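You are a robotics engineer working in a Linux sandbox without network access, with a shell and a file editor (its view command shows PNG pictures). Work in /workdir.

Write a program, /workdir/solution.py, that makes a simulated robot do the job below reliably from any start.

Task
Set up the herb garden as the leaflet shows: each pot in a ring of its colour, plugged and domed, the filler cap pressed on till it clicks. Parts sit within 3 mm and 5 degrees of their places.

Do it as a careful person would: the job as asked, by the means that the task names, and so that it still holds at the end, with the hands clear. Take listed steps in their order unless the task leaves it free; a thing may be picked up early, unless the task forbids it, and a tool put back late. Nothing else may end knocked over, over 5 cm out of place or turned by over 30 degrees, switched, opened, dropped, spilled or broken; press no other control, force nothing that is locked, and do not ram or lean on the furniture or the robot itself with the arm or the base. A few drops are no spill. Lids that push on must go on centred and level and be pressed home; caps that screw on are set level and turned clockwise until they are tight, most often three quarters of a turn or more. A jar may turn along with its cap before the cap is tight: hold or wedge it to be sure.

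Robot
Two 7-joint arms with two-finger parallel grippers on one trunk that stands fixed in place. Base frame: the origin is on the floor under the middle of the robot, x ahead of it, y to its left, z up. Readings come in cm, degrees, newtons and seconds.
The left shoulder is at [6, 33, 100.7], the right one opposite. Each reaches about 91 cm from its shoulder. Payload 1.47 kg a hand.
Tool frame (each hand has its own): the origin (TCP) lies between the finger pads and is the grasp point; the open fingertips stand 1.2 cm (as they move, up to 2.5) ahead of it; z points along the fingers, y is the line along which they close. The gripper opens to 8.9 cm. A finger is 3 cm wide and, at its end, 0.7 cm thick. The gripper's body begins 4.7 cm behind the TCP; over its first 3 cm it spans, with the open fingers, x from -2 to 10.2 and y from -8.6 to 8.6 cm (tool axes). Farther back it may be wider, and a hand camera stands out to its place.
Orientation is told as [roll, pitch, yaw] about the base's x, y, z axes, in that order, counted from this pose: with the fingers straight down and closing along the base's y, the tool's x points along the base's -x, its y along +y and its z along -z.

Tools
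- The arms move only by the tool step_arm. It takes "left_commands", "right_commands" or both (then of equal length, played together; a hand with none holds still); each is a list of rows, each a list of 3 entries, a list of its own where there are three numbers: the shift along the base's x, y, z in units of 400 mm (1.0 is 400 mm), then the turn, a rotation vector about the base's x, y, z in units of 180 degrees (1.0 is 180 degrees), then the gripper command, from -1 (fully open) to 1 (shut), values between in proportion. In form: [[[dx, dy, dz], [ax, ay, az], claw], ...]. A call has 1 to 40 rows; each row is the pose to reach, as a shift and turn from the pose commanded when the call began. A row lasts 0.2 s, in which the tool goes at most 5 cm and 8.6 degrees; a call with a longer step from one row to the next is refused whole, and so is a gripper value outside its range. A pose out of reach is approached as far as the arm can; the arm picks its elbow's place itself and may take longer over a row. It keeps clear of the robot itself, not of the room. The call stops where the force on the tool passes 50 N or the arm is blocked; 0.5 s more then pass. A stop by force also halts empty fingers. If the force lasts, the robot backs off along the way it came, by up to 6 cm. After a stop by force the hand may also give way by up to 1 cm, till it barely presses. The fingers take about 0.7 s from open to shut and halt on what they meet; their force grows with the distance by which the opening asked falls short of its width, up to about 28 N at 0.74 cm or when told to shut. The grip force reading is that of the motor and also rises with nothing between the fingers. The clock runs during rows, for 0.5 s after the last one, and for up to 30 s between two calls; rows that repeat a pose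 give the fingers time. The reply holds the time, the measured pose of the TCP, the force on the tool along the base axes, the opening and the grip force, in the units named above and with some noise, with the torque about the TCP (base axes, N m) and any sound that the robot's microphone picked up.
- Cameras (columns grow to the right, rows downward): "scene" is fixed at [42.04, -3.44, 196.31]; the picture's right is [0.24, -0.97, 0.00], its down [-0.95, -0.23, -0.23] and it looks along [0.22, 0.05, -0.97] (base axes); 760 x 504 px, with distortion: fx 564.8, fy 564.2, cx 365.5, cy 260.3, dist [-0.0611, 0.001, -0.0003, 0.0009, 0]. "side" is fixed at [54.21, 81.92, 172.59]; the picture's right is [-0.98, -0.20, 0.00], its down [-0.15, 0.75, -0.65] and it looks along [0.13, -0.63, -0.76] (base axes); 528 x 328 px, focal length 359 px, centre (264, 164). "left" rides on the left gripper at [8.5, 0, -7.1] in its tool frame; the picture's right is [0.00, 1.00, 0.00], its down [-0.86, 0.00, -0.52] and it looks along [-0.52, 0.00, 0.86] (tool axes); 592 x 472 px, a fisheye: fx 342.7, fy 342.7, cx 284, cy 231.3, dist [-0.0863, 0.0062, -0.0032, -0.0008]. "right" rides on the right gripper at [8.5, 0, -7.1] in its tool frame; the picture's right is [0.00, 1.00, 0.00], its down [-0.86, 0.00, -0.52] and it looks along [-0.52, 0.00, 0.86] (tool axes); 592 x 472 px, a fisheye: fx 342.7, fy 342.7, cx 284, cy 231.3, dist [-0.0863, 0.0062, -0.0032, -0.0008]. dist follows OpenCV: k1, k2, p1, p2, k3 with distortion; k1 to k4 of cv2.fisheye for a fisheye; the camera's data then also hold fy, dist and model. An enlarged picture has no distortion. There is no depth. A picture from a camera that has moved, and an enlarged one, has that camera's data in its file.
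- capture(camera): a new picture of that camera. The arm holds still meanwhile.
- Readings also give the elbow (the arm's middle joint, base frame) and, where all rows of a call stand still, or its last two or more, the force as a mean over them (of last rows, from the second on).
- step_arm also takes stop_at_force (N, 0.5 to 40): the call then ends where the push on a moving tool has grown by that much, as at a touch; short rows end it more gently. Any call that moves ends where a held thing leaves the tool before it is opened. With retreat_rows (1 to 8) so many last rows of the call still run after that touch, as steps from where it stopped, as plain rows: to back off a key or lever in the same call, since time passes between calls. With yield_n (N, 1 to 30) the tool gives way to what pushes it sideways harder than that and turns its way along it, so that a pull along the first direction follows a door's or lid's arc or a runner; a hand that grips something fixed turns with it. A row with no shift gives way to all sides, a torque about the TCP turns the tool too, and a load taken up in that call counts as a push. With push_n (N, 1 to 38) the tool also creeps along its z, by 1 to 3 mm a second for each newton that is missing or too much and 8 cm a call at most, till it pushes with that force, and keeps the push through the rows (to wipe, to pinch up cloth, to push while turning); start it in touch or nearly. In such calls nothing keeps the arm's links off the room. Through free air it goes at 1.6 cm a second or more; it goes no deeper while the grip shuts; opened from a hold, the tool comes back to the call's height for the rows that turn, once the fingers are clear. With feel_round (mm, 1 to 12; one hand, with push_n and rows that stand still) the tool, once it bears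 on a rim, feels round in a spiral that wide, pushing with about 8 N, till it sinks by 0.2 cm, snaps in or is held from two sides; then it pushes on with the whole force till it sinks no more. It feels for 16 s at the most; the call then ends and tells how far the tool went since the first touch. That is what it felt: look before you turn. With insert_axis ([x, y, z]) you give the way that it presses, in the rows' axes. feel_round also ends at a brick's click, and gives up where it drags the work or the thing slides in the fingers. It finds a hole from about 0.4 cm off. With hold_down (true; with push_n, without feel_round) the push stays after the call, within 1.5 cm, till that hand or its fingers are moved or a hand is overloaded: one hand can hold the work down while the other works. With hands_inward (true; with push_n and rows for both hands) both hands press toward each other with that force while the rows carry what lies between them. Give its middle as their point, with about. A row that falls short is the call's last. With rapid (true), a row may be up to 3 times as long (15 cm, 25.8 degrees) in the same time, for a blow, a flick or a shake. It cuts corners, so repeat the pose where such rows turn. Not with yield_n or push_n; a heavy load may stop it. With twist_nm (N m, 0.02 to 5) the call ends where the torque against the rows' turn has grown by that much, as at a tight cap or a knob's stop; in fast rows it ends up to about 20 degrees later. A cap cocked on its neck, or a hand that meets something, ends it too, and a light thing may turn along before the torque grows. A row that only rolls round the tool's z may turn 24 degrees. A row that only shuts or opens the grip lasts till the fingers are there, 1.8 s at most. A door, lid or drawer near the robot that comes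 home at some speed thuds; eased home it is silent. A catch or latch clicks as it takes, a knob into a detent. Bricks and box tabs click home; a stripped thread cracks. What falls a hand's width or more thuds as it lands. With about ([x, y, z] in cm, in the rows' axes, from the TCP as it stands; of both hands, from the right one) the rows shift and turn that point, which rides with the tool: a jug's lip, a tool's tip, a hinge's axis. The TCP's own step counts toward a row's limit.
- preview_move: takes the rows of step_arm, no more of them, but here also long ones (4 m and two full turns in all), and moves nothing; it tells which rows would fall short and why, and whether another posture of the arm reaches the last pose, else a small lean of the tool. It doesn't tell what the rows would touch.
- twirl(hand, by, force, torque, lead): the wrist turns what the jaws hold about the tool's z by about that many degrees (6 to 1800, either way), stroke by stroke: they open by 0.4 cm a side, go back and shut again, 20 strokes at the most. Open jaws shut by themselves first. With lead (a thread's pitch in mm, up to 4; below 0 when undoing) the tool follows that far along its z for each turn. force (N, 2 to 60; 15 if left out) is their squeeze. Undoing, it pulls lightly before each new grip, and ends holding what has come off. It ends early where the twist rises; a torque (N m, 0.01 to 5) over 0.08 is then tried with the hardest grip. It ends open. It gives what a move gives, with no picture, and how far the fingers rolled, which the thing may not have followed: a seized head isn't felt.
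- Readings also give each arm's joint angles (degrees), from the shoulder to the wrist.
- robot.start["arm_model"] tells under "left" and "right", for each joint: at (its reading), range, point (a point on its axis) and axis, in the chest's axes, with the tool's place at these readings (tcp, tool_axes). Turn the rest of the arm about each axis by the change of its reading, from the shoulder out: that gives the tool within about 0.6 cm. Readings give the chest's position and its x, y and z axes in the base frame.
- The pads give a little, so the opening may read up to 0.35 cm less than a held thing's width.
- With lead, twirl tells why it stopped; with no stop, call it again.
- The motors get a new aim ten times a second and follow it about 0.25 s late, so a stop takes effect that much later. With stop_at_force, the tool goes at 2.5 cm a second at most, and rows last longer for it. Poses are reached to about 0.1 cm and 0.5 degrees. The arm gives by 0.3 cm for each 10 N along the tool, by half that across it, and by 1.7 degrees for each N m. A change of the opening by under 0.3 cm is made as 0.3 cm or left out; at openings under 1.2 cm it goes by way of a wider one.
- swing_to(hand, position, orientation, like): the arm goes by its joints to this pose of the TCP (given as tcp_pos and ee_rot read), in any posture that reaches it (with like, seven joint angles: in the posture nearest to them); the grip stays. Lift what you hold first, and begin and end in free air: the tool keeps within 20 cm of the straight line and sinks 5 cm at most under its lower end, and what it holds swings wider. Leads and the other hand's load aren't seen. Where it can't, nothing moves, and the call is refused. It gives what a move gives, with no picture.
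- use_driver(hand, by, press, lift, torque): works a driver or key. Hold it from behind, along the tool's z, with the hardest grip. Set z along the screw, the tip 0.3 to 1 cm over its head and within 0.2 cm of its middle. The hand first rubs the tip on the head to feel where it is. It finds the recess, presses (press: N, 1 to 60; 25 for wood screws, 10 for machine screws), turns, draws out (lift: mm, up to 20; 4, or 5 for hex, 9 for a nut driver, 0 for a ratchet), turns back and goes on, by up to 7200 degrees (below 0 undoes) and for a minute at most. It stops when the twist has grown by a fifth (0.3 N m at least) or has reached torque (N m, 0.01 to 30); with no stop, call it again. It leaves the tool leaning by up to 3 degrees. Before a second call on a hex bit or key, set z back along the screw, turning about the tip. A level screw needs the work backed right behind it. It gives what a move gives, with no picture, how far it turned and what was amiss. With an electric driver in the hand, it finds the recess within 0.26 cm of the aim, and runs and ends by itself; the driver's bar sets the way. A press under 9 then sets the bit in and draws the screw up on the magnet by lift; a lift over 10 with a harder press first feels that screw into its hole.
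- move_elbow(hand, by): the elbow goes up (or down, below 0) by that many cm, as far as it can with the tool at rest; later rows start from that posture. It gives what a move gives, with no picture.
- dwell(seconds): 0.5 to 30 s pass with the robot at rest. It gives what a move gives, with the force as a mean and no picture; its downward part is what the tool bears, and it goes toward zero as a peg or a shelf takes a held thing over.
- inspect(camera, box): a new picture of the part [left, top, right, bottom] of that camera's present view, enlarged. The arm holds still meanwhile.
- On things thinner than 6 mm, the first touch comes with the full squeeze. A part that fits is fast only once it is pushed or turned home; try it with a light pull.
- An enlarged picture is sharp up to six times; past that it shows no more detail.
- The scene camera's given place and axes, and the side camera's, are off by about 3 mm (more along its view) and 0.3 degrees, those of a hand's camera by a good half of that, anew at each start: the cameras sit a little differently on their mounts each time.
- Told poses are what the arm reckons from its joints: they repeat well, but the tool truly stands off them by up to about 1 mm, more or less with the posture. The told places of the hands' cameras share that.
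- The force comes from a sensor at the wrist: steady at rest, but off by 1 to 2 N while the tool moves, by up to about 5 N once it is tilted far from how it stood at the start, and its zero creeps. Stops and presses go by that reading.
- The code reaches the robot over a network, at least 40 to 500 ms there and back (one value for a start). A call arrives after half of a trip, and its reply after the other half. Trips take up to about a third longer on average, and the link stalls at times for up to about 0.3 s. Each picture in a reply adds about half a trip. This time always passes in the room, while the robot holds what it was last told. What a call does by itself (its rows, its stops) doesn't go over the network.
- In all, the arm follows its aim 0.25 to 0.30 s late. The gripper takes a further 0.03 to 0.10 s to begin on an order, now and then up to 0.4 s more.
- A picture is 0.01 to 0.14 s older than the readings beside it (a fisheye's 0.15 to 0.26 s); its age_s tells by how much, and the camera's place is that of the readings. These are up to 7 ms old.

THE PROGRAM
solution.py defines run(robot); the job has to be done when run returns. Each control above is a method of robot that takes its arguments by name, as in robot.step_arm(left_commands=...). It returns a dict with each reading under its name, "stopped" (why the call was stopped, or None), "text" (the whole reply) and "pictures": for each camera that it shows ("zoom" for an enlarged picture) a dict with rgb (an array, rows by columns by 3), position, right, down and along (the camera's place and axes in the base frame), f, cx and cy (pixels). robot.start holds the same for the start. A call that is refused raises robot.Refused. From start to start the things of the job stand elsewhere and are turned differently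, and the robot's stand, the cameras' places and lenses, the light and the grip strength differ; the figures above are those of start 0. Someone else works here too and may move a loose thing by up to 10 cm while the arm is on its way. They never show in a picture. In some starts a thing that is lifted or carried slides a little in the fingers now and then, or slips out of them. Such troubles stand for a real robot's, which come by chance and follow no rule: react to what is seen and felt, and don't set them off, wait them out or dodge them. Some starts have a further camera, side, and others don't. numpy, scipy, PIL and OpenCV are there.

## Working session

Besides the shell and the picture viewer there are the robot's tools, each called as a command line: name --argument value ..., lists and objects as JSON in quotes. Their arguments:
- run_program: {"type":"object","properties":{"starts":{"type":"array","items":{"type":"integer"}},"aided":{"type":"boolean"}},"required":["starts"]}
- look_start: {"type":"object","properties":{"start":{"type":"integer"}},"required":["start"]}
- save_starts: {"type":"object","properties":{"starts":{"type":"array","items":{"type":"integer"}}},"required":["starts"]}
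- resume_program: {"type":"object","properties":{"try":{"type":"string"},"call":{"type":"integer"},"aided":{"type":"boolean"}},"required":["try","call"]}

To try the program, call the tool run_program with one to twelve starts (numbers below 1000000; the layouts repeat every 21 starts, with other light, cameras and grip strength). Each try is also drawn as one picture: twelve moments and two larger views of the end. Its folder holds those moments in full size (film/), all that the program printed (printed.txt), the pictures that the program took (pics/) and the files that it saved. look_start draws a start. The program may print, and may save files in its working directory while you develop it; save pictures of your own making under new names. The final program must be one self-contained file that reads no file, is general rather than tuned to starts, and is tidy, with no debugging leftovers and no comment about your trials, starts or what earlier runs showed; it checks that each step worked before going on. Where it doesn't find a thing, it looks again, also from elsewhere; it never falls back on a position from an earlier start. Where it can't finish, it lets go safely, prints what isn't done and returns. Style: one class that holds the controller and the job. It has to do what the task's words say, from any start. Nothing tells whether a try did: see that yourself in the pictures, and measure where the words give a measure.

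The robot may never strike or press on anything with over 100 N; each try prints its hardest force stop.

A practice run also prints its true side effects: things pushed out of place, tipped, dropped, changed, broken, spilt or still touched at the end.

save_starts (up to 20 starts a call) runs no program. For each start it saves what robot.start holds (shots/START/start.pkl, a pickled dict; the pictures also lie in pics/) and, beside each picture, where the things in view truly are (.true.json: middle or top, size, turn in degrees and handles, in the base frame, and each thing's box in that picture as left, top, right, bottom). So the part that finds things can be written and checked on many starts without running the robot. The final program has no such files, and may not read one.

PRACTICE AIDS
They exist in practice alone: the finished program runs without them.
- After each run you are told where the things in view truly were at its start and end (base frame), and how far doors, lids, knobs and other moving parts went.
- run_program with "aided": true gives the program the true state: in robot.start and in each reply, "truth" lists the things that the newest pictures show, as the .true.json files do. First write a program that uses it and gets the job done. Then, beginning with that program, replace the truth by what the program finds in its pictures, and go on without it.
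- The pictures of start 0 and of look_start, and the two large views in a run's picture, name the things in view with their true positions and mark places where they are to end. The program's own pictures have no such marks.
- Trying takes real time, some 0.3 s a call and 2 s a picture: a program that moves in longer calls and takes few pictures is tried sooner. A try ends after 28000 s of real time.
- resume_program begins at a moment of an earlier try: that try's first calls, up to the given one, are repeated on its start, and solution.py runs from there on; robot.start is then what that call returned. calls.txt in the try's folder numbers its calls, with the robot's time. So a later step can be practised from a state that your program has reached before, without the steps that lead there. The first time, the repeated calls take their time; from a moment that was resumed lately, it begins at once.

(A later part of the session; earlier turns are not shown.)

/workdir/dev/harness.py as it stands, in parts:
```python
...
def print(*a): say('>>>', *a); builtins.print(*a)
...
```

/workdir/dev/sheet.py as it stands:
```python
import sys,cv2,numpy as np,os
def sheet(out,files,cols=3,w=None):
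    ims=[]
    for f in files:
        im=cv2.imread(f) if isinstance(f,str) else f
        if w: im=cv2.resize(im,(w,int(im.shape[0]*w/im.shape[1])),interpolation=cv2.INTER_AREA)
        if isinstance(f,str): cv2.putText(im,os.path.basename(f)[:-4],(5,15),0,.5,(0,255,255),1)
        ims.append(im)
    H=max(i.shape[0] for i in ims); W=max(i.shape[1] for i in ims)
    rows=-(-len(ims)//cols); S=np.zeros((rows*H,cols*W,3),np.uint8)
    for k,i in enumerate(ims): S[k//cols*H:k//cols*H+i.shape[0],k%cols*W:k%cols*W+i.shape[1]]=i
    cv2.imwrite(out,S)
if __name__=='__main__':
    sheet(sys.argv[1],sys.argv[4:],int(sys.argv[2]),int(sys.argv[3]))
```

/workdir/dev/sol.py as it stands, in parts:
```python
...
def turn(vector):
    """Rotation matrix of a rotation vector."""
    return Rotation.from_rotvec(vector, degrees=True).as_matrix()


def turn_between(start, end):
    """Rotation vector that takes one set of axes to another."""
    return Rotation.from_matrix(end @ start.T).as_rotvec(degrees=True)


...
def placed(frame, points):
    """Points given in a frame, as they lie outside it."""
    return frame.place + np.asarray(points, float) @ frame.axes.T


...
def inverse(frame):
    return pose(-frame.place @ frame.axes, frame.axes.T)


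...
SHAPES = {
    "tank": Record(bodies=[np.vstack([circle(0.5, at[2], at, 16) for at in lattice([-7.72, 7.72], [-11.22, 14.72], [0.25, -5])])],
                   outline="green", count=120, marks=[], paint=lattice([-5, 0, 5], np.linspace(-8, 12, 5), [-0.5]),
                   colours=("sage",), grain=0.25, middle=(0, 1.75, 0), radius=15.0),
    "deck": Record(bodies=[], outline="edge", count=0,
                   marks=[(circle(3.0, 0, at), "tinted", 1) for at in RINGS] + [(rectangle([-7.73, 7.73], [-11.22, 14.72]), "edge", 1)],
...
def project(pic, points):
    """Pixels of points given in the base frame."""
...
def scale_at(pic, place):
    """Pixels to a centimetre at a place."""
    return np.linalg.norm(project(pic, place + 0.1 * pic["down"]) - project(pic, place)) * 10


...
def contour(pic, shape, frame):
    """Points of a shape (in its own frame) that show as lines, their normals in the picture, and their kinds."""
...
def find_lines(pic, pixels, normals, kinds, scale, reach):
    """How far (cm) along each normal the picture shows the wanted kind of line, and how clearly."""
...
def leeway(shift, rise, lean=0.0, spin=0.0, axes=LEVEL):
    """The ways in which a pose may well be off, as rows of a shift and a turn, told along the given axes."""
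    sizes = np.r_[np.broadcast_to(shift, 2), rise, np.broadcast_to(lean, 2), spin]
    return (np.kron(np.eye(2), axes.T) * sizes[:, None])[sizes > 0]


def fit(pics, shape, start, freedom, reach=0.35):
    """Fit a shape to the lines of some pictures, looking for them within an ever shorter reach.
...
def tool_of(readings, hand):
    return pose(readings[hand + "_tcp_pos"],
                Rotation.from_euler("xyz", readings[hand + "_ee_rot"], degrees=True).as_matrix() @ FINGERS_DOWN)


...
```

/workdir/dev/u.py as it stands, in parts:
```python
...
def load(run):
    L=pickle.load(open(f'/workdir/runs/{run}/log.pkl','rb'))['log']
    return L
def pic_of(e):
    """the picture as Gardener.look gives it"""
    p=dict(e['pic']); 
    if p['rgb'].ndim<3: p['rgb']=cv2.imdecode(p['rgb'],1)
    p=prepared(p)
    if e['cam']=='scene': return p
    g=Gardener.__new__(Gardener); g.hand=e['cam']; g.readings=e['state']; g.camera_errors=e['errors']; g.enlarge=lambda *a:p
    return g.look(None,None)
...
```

View /workdir/v/a.png

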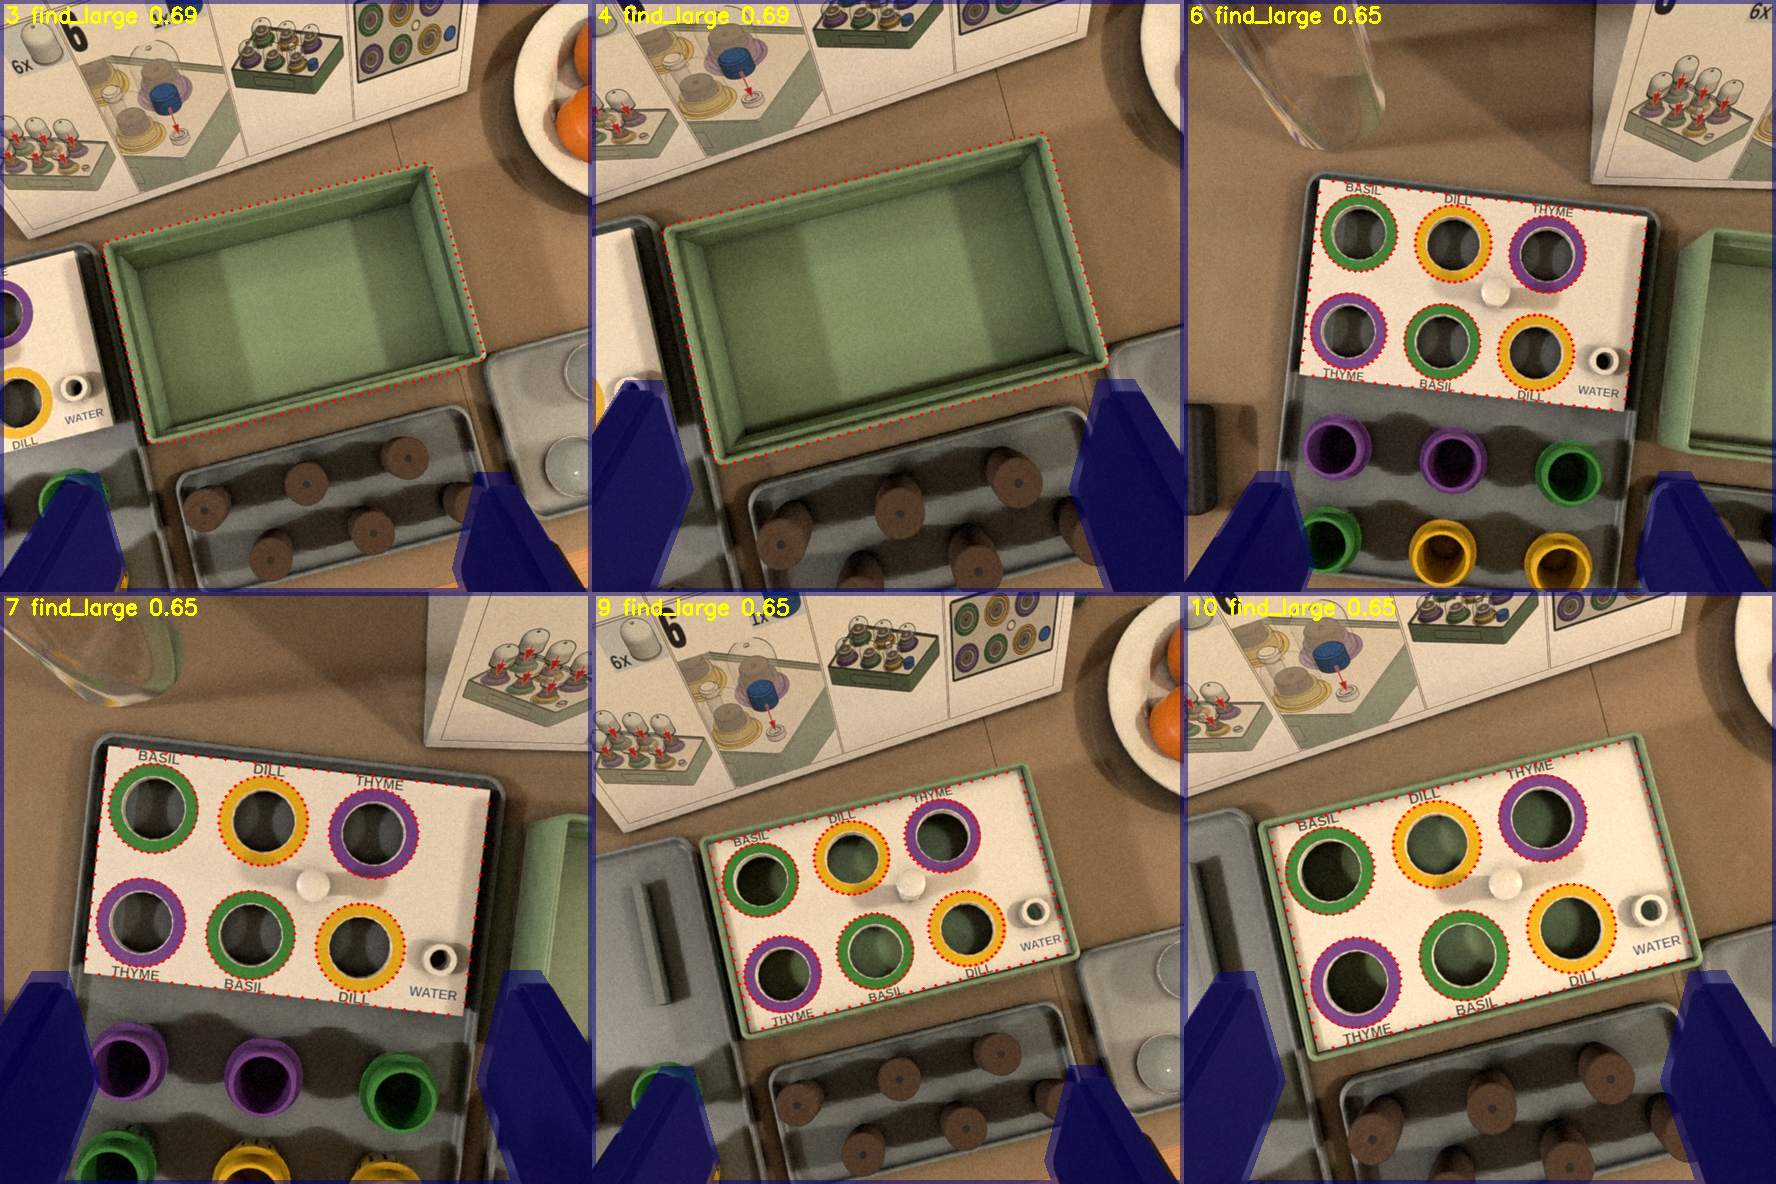

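```bash
cd /workdir && cat > dev/a1.py <<'EOF'
from u import *
for run in sys.argv[1:]:
    L=load(run); print(run,L[3]['errors'])
    for i,e in enumerate(L[:45]):
        if not e['tag'].startswith('find_large') : continue
        F=[f for x in L[i:i+2] for f in x['fits'] if i in f['pics'] and f['kind'] and f['who'].startswith('ident')]
        if not F: continue
        f=max(F,key=lambda f:f['out'].match*f['out'].support); k=f['kind']; pic=pic_of(e)
        t=[t for t in e['truth'] if k in t['name']][0]
        r=fit([pic],SHAPES[k],f['out'],leeway(1,1,4*(k=='deck'),3),.3)
        tool=tool_of(e['state'],e['cam']); camp=placed(inverse(tool),e['pic']['position'])
        print(i,k,f"joint {f['out'].match:.2f} single {r.match:.2f}",np.round(placed(r,SHAPES[k].middle)[:2]-t['centre'][:2],2),round(r.place[2]-t['foot_top_z'][0]-{'tank':5,'deck':.6}[k],2),np.round(turn_between(turn([0,0,t['yaw']+90]),r.axes),1),'age',e['pic'].get('age_s'),'cam in tool',np.round(camp,2))
EOF
cd dev; python3 a1.py 010_start10 010_start2
```

```text
010_start10 {'left': array([0.12645789, 0.20015957, 0.03597781]), 'right': array([-0.02139653,  0.21033371,  0.02954491])}
3 tank joint 0.69 single 0.70 [-0.07 -0.12] 0.2 [ 0.   0.  -0.2] age 0.243 cam in tool [ 8.48  0.02 -7.03]
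4 tank joint 0.69 single 0.89 [-0.07 -0.03] 0.04 [ 0.   0.  -0.2] age 0.22 cam in tool [ 8.51 -0.02 -7.02]
6 deck joint 0.65 single 0.59 [-0.07 -0.05] 0.17 [-0.2  0.2 -0.2] age 0.234 cam in tool [ 8.47 -0.02 -7.01]
7 deck joint 0.65 single 0.63 [-0.05 -0.07] 0.02 [-0.2  0.2 -0.2] age 0.234 cam in tool [ 8.52  0.01 -7.02]
9 deck joint 0.65 single 0.59 [-0.12 -0.09] -0.27 [-0.   0.2 -0.1] age 0.228 cam in tool [ 8.51 -0.01 -7.05]
10 deck joint 0.65 single 0.67 [-0.06  0.  ] -0.29 [-0.1  0.4 -0. ] age 0.249 cam in tool [ 8.53 -0.02 -7.04]
12 deck joint 0.69 single 0.62 [-0.09 -0.02] -0.14 [-0.   0.1 -0. ] age 0.248 cam in tool [ 8.48 -0.04 -7.04]
13 deck joint 0.69 single 0.75 [-0.04  0.04] -0.07 [-0.2  0.3 -0. ] age 0.252 cam in tool [ 8.5  -0.05 -7.04]
14 tank joint 0.63 single 0.75 [-0.13 -0.07] 0.02 [ 0.   0.  -0.2] age 0.246 cam in tool [ 8.49 -0.03 -7.03]
15 tank joint 0.63 single 0.91 [-0.15 -0.06] 0.29 [ 0.   0.  -0.1] age 0.251 cam in tool [ 8.52 -0.01 -7.11]
17 deck joint 0.59 single 0.61 [-0.02 -0.11] 0.23 [-0.2  0.3 -0.1] age 0.242 cam in tool [ 8.5  -0.02 -7.01]
18 deck joint 0.59 single 0.65 [-0.1  -0.09] 0.03 [-0.2  0.5  0. ] age 0.241 cam in tool [ 8.51 -0.01 -7.02]
20 deck joint 0.57 single 0.62 [-0.15 -0.07] -0.27 [-0.1  0.  -0.2] age 0.236 cam in tool [ 8.49 -0.01 -7.05]
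21 deck joint 0.57 single 0.71 [-0.22  0.04] -0.39 [-0.2  0.5 -0.3] age 0.223 cam in tool [ 8.48 -0.04 -7.05]
23 deck joint 0.69 single 0.59 [-0.13 -0.06] -0.17 [-0.1  0.1 -0.2] age 0.244 cam in tool [ 8.49  0.01 -7.03]
24 deck joint 0.69 single 0.69 [-0.13  0.  ] -0.1 [-0.3  0.4 -0.2] age 0.233 cam in tool [ 8.52 -0.03 -7.06]
25 tank joint 0.84 single 0.79 [-0.1   0.03] 0.03 [ 0.   0.  -0.2] age 0.233 cam in tool [ 8.51 -0.06 -7.02]
26 tank joint 0.84 single 0.90 [-0.08  0.  ] 0.03 [ 0.   0.  -0.2] age 0.244 cam in tool [ 8.47 -0.02 -7.03]
28 deck joint 0.59 single 0.62 [-0.01 -0.12] 0.16 [-0.3  0.5 -0.8] age 0.241 cam in tool [ 8.5  -0.02 -7.01]
29 deck joint 0.59 single 0.64 [-0.06 -0.07] 0.03 [-0.2  0.5 -0.7] age 0.251 cam in tool [ 8.49 -0.02 -7.01]
31 deck joint 0.62 single 0.58 [-0.11 -0.15] -0.23 [-0.   0.2  0.1] age 0.231 cam in tool [ 8.52 -0.01 -7.  ]
32 deck joint 0.62 single 0.65 [-0.13 -0.08] -0.35 [-0.1  0.6  0.1] age 0.241 cam in tool [ 8.51 -0.02 -7.06]
010_start2 {'left': array([ 0.12673329, -0.03979764,  0.1051405 ]), 'right': array([ 0.06344851, -0.11171558,  0.1214275 ])}
3 tank joint 0.99 single 1.00 [-0.1 -0. ] 0.13 [ 0.  0. -0.] age 0.241 cam in tool [ 8.46 -0.02 -7.02]
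4 tank joint 0.99 single 0.97 [-0.07 -0.  ] 0.15 [ 0.  0. -0.] age 0.238 cam in tool [ 8.48 -0.04 -7.05]
6 deck joint 0.98 single 0.97 [-0.05 -0.03] 0.02 [-0.3  0.3 -0.2] age 0.223 cam in tool [ 8.48 -0.03 -7.05]
7 deck joint 0.98 single 0.98 [-0.04 -0.02] 0.01 [-0.2 -0.  -0.1] age 0.226 cam in tool [ 8.5  -0.06 -7.06]
9 deck joint 0.95 single 0.97 [-0.04  0.02] -0.2 [-0.1 -0.2 -0.6] age 0.216 cam in tool [ 8.48 -0.03 -7.  ]
10 deck joint 0.95 single 0.97 [-0.06  0.03] -0.04 [-0.2 -0.2 -0.6] age 0.239 cam in tool [ 8.49 -0.02 -7.13]
```

```bash
cd /workdir/dev && cat > a2.py <<'EOF'
from u import *
L=load('010_start10'); np.set_printoptions(linewidth=200,suppress=True)
ims=[]
for i,k in((3,'tank'),(10,'deck')):
    e=L[i]; F=[f for x in L[i:i+2] for f in x['fits'] if i in f['pics'] and f['kind']]; f=max(F,key=lambda f:f['out'].match*f['out'].support); pic=pic_of(e)
    r=fit([pic],SHAPES[k],f['out'],leeway(1,1,4*(k=='deck'),3),.3)
    own,n,kinds=contour(pic,SHAPES[k],r); px=project(pic,placed(r,own)); sc=scale_at(pic,r.place)
    o,s=find_lines(pic,px,n,kinds,sc,.15); print(k,sc)
    for a in range(0,len(o),40): print(np.round(o[a:a+40:2]*100).astype(int),np.round(s[a:a+40:2]*100).astype(int))
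    im=cv2.resize(np.clip(pic['rgb'][...,::-1]*1.4,0,255).astype(np.uint8)[130:330,60:360],None,fx=3,fy=3,interpolation=cv2.INTER_NEAREST); ims.append(im)
sheet('/workdir/v/a.png',ims,2)
EOF
python3 a2.py
```

```text
tank 12.697294785830369
[  0  -4  -7 -13 -11  -9  -2  -8  -6  -4 -11 -10  -3  -8 -12 -10  -2  -9   0   1] [ 6 12 11 10 12 11 10 14 13 11 11 11 11 11 12 11 12 12 12  7]
[ 8  7 17  2 12 10  2  8 12  7 -1  0  0  0  1  0 -1 -1  0 -1] [ 8  6  6  6  7  5  8  6  5 10 14 17 16 16 15 18 16 15 16 15]
[-1 -1 -2  1  0  0  1 -1 -2 -5 -1  0  0  1  0  2  2  3  1  1] [17 16 15 18 15 17 17 18 16 16 17 16 16 15 14 14 14 14 14 14]
deck 14.679043151772222
[-2 -4 -4 -4 -5 -5 -5 -5 -5 -7 -5 -7 -8 -7 -8 -8 -7 -7 -6 -5] [ 9  9  9  7  8 11  7  8  8  7  8  8  7  8  8  8  7  8  9  9]
[-8 -9 -8 -8 -8 -8 -7 -5 -6 -7 -5 -7 -6 -6 -7 -6 -7 -8 -8 -8] [ 8  9  8  8  8  9  8  9  9  8 10  8  9  9  8  8  9  8  8  7]
[4 3 3 2 2 2 1 1 0 0 1 0 1 2 2 3 3 3 3 4] [36 31 29 29 29 28 29 29 29 28 29 28 29 29 28 29 29 29 30 31]
[-6 -7 -7 -7 -7 -7 -7 -6 -7 -7 -5 -7 -5 -5 -6 -5 -4 -6 -5 -6] [ 7  8  9  8  8  8  8  8  9  9 10  8  8  8  7  8  9  8  9  8]
[ -5  -8  -7  -7  -9  -9 -10 -11 -10 -12 -12 -12  -8  -8  -7  -7  -6  -6  -6  -5] [9 8 8 9 8 8 8 7 7 7 5 5 7 7 7 7 7 7 7 8]
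[ 3  2  1  0  0  0  0 -1  0  1  3  1  3  3  4  5  3  4  3  3] [29 28 28 28 28 27 28 27 28 28 32 28 27 28 27 29 28 28 28 28]
[ -3  -1  -2  -1  -1  -1   0  -1   0   0 -12   3   0   0   0   0   0   1   1   2] [15 13 17 17 21 20 22 20 20 22 19 13 23 23 26  9 26 28 18 25]
[-1  0  1  0  0  0  1 -1  3  4  1  1  5  5  1  1  3  1  0  0] [18 23 26 26 27 29 31 29 33 33 36 39 26 26 40 40 40 42 45 46]
```

View /workdir/v/a.png

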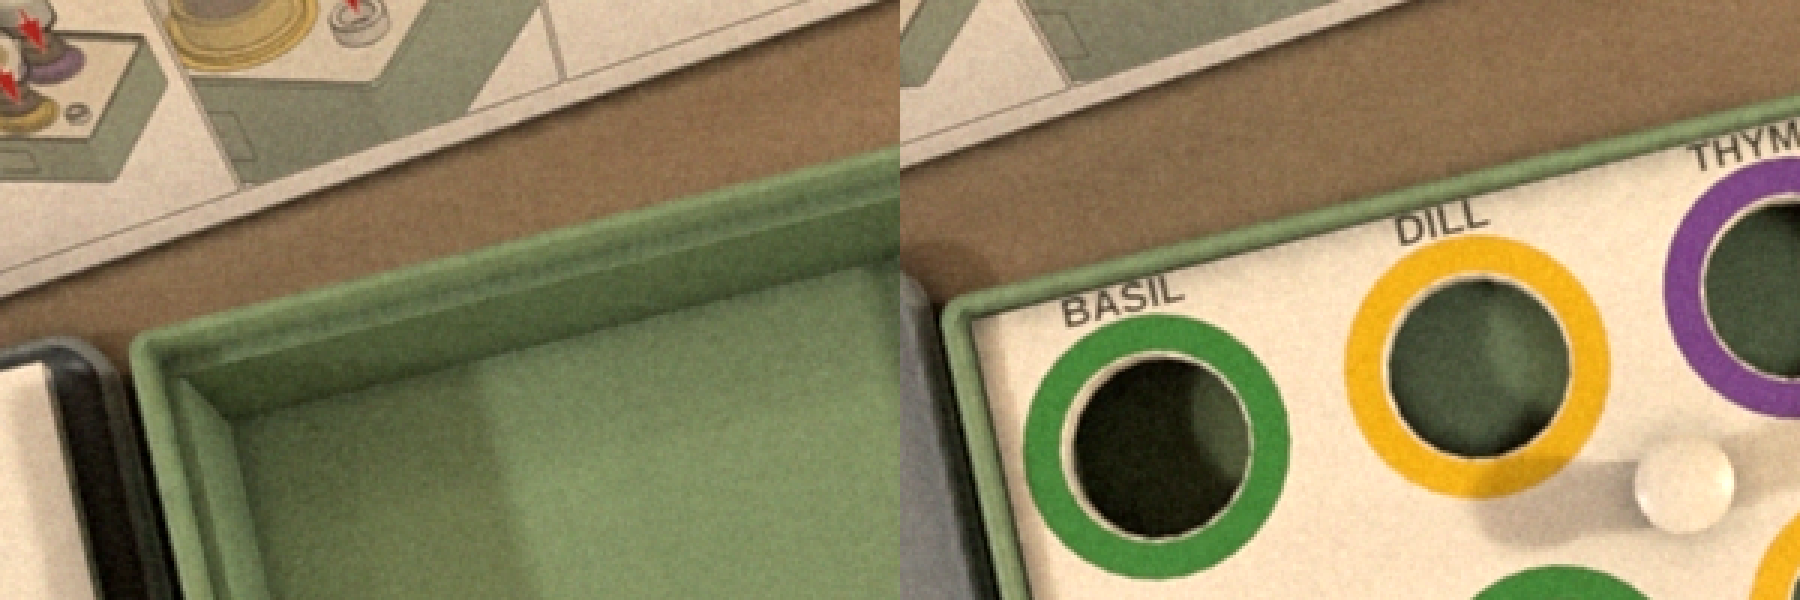

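```bash
cd /workdir && sed -n 880,1140p runs/010_start10/log.txt | grep -v -E "held|overviews<|travel<look|swing<" | cut -c1-185 | head -120
```

```text
  travel<set_down<let_go l [89.09, 14.51, 90.93] w 5.08 14.5 F [-0.4, 0.1, -0.4] q [33, 68, -37, 51, -13, 26, 60] t 658.9  
  travel<set_down<let_go l [89.1, 14.63, 86.79] w 5.08 14.5 F [-0.5, 0.8, -0.5] q [33, 72, -38, 50, -13, 24, 63] t 660.0  
  lower<set_down<let_go l [89.08, 14.52, 85.0] w 5.08 13.9 F [-1.1, 0.5, -0.3] q [33, 74, -38, 49, -13, 23, 64] t 661.9 STOP stopped in row 6 (left hand): the force on the tool changed 
== lower [0.0s] dz 0.16
  release<set_down<let_go l [89.09, 14.51, 85.07] w 5.92 0.0 F [-0.4, 0.2, 0.0] q [33, 74, -38, 49, -13, 23, 64] t 663.1  
  release<set_down<let_go l [89.05, 14.55, 91.11] w 5.92 0.0 F [-0.5, 0.5, 0.1] q [33, 68, -36, 50, -13, 26, 60] t 664.7  
  PIC 143 find_large<insert<fill left
  PIC 144 find_large<insert<fill left
== identify [0.1s] deck m 0.44 n 279 [85.77, 11.04, 80.77] lean 1.0 err [-0.12, -0.01] dz -0.23 truetilt 0 dyaw -0.2
  PIC 146 find_large<insert<fill left
  PIC 147 find_large<insert<fill left
== identify [0.2s] deck m 0.45 n 287 [85.75, 11.03, 80.83] lean 0.4 err [-0.15, -0.02] dz -0.17 truetilt 0 dyaw -0.1
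  PIC 148 find_large<insert<fill left
  PIC 149 find_large<insert<fill left
== identify [0.1s] deck m 0.32 n 205 [85.78, 3.56, 81.02] lean 0.7 true: none near
  PIC 162 find_large<insert<fill left
  PIC 163 find_large<insert<fill left
== identify [0.1s] deck m 0.42 n 268 [85.74, 11.09, 81.01] lean 0.9 err [-0.16, 0.04] dz 0.01 truetilt 0 dyaw -0.1
>>> Starting this step anew: the deck can't be found.
== survey [26.5s] 
      pale dome [67.1, -27.7, 78.6] lean 0 q 0.55 
      pale dome [80.7, 1.3, 83.6] lean 90 q 0.52 
      pale dome [74.4, -22.3, 78.6] lean 0 q 0.51 
      pale dome [74.5, -33.0, 78.6] lean 0 q 0.50 
      blue cap [67.0, -35.5, 77.4] lean 0 q 0.82
  PIC 176 measure<fill<attempt right
  PIC 177 measure<fill<attempt right
== identify [0.0s] dome m 0.14 n 29 [80.49, 2.48, 81.6] lean 2.7 true: none near
== identify [0.5s] dome m 0.42 n 81 [81.2, -0.56, 84.33] lean 94.1 true: none near
>>> Starting this step anew: the dome isn't where it was seen.
  travel<park<overviews r [43.29, -15.89, 107.7] w 8.87 0.0 F [0.0, -0.5, 0.2] q [23, -36, 1, 142, 1, 44, -1] t 765.5  
== survey [25.0s] 
      pale dome [67.1, -27.7, 78.6] lean 0 q 0.54 
      pale dome [74.4, -22.3, 78.6] lean 0 q 0.51 
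      pale dome [79.7, 23.3, 79.4] lean 77 q 0.49 
      pale dome [74.5, -33.0, 78.6] lean 0 q 0.49 
      blue cap [67.0, -35.5, 77.4] lean 0 q 0.83
  PIC 190 measure<fill<attempt left
  PIC 191 measure<fill<attempt left
== identify [0.0s] dome m 0.85 n 176 [82.01, 22.29, 81.33] lean 0.3 err [-0.08, -0.12] dz 0.03 truetilt 0
== identify [0.8s] dome m 0.86 n 178 [82.01, 22.29, 81.33] lean 0.2 err [-0.08, -0.11] dz 0.03 truetilt 0
    fit measure<fill<attempt dome m 0.85 n 177 moved [-0.0, -0.0, 0.0] [0.0, 0.0, 0.0] err [-0.09, -0.11] dz 0.03 truetilt 0
== choose [0.4s] dome left cost 0.43 az/tilt [(-10, 40), (-10, 40)] to [89.8, 14.9, 81.2] lean 0
  travel<take<fill l [81.47, 22.36, 90.31] w 6.6 0.0 F [-0.6, 0.8, 0.2] q [6, 40, 3, 88, 0, 11, -3] t 802.4  
  travel<take<fill l [81.49, 22.36, 88.13] w 6.6 0.2 F [-0.5, 0.6, 0.5] q [6, 42, 3, 89, 0, 9, -4] t 803.4  
  take<fill<attempt l [81.49, 22.37, 85.14] w 6.6 0.0 F [-0.6, 0.3, 0.5] q [6, 46, 3, 89, 0, 6, -4] t 805.6  
  take<fill<attempt l [81.49, 22.37, 85.18] w 5.0 10.3 F [-0.6, 0.6, 1.0] q [6, 46, 3, 89, 0, 6, -4] t 807.1  
  travel<insert<fill l [81.49, 22.37, 91.32] w 5.0 9.8 F [-0.4, 0.3, 0.1] q [6, 39, 3, 88, 0, 12, -3] t 808.3  
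  travel<insert<fill l [89.28, 14.9, 91.3] w 5.0 10.5 F [-0.8, 0.7, 0.0] q [13, 64, -2, 45, -1, 31, 4] t 809.9  
  travel<insert<fill l [89.3, 14.91, 88.64] w 5.12 12.3 F [-0.6, 0.6, 0.2] q [13, 66, -2, 46, -1, 28, 4] t 811.0  
  PIC 192 insert<fill<attempt left
    fit refit_garden<insert<fill deck m 0.49 n 42 moved [-0.03, -0.02, 0.0] [0.0, -0.0, 0.1] err [-0.06, 0.05] dz 0.04 truetilt 0 dyaw -0.1
    fit refit_hold<insert<fill dome m 0.39 n 37 moved [0.06, -0.01, 0.18] [0.1, 0.8, -0.0] err [0.01, 0.0] dz 0.17 truetilt 1
  insert<fill<attempt l [89.24, 14.92, 88.51] w 5.12 14.8 F [-0.2, 0.8, 3.0] q [13, 65, -2, 47, -1, 28, 4] t 812.2  
  lower<insert<fill l [89.28, 14.85, 88.42] w 5.12 14.4 F [-0.6, 0.6, 0.9] q [13, 65, -2, 47, -1, 27, 4] t 813.4 STOP stopped in row 3 (left hand): the force on the tool changed by as m
== lower [0.0s] dz 3.35
  insert<fill<attempt l [89.24, 14.96, 88.71] w 5.12 14.5 F [-0.7, 0.5, 0.3] q [13, 65, -1, 46, -1, 28, 4] t 814.4  
  PIC 193 insert<fill<attempt left
    fit refit_garden<insert<fill deck m 0.52 n 44 moved [-0.0, 0.02, 0.0] [-0.0, 0.0, 0.0] err [-0.06, 0.07] dz 0.04 truetilt 0 dyaw -0.1
    fit refit_hold<insert<fill dome m 0.36 n 33 moved [0.04, -0.01, 0.23] [0.1, 0.8, -0.0] err [0.03, 0.05] dz 3.79 truetilt 0
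  insert<fill<attempt l [89.23, 15.02, 88.43] w 5.12 14.7 F [-0.5, 0.2, 3.0] q [13, 65, -1, 47, -1, 28, 4] t 815.5  
  lower<insert<fill l [89.24, 15.04, 88.38] w 5.12 15.3 F [-0.9, 0.8, 1.0] q [13, 65, -1, 47, -1, 27, 4] t 816.7 STOP stopped in row 3 (left hand): the force on the tool changed by as m
== lower [0.0s] dz 3.31
  insert<fill<attempt l [89.17, 14.9, 88.72] w 5.12 14.9 F [-0.8, 0.6, 0.5] q [13, 65, -2, 47, -1, 28, 4] t 817.7  
  PIC 194 insert<fill<attempt left
    fit refit_garden<insert<fill deck m 0.48 n 43 moved [0.0, -0.08, 0.0] [0.0, -0.0, 0.0] err [-0.06, -0.01] dz 0.04 truetilt 0 dyaw -0.1
    fit refit_hold<insert<fill dome m 0.39 n 36 moved [0.18, -0.03, 0.19] [-0.6, -3.2, -0.0] err [0.05, 0.01] dz 0.06 truetilt 1
  insert<fill<attempt l [89.23, 14.84, 88.34] w 5.12 14.7 F [-0.4, 0.9, 2.5] q [13, 66, -2, 46, -1, 28, 4] t 818.9  
  lower<insert<fill l [89.22, 14.81, 88.3] w 5.12 14.9 F [-0.7, 0.5, 2.0] q [13, 66, -2, 47, -1, 28, 4] t 820.0 STOP stopped in row 3 (left hand): the force on the tool changed by as mu
== lower [0.0s] dz 3.23
  insert<fill<attempt l [89.14, 14.88, 88.68] w 5.12 14.6 F [-0.6, 0.6, 0.1] q [13, 65, -2, 47, -1, 28, 4] t 821.0  
>>> Starting this step anew: the dome doesn't go in.
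  travel<set_down<let_go l [89.17, 14.91, 91.28] w 5.12 14.6 F [-0.4, 0.6, 0.1] q [13, 64, -1, 45, -1, 31, 4] t 822.2  
  travel<set_down<let_go l [81.4, 22.49, 91.29] w 5.12 14.8 F [-0.6, 0.5, 0.0] q [5, 39, 3, 88, 1, 12, -4] t 823.6  
  travel<set_down<let_go l [81.44, 22.37, 87.13] w 5.12 14.0 F [-0.5, 0.6, 0.3] q [5, 43, 3, 89, 1, 8, -4] t 824.8  
  lower<set_down<let_go l [81.55, 22.37, 84.89] w 5.12 14.3 F [-0.9, 0.5, 0.9] q [5, 46, 3, 89, 1, 5, -4] t 827.1 STOP stopped in row 8 (left hand): the force on the tool changed by as 
== lower [0.0s] dz -0.29
  release<set_down<let_go l [81.55, 22.37, 84.9] w 5.85 0.1 F [-0.8, 0.5, 0.6] q [5, 46, 3, 89, 1, 5, -4] t 828.3  
  release<set_down<let_go l [81.53, 22.34, 90.87] w 5.85 0.0 F [-0.6, 0.5, 0.2] q [5, 40, 3, 88, 1, 12, -4] t 829.9  
  travel<park<overviews l [46.6, 27.33, 107.67] w 8.87 0.0 F [-0.2, 0.7, -0.1] q [4, -36, 3, 143, 3, 43, -3] t 832.6  
== survey [25.5s] 
      pale dome [67.1, -27.7, 78.6] lean 0 q 0.54 
      pale dome [74.5, -33.0, 78.6] lean 0 q 0.51 
      pale dome [74.4, -22.3, 78.6] lean 0 q 0.50 
      pale dome [78.9, 10.8, 79.4] lean 77 q 0.48 
      blue cap [67.0, -35.5, 77.4] lean 0 q 0.79
  PIC 207 measure<fill<attempt left
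  PIC 208 measure<fill<attempt left
== identify [0.0s] dome m 0.00 n 0 
== identify [0.5s] dome m 0.20 n 38 [80.42, 9.86, 82.25] lean 92.4 true: none near
>>> Starting this step anew: the dome isn't where it was seen.
  travel<park<overviews l [45.28, 21.16, 107.67] w 8.87 0.0 F [-0.5, 0.5, 0.2] q [16, -36, 1, 142, 1, 44, -1] t 871.5  
== survey [27.3s] 
      pale dome [67.1, -27.7, 78.6] lean 0 q 0.55 
      pale dome [74.5, -33.0, 78.6] lean 0 q 0.51 
      pale dome [74.4, -22.3, 78.6] lean 0 q 0.51 
      pale dome [83.8, 1.3, 79.0] lean 90 q 0.47 
      blue cap [67.0, -35.5, 77.4] lean 0 q 0.84
== survey [32.8s] 
      pale dome [75.1, -33.1, 78.6] lean 0 q 0.52 
      pale dome [75.1, -22.3, 78.6] lean 0 q 0.47 
      pale dome [78.8, 59.1, 79.0] lean 89 q 0.42 
      pale dome [86.1, 59.1, 79.0] lean 89 q 0.41 
      blue cap [67.3, -35.7, 77.4] lean 0 q 0.75
  PIC 233 measure<fill<attempt left
  PIC 234 measure<fill<attempt left
== identify [0.0s] dome m 0.00 n 0 
== identify [0.2s] dome m 0.44 n 85 [77.95, 57.04, 78.58] lean 88.2 true: none near
>>> Starting this step anew: the dome isn't where it was seen.
  travel<park<overviews l [44.66, 46.9, 107.71] w 8.87 0.1 F [-0.5, 0.1, 0.2] q [-21, -36, 1, 142, 1, 43, 0] t 969.8  
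```

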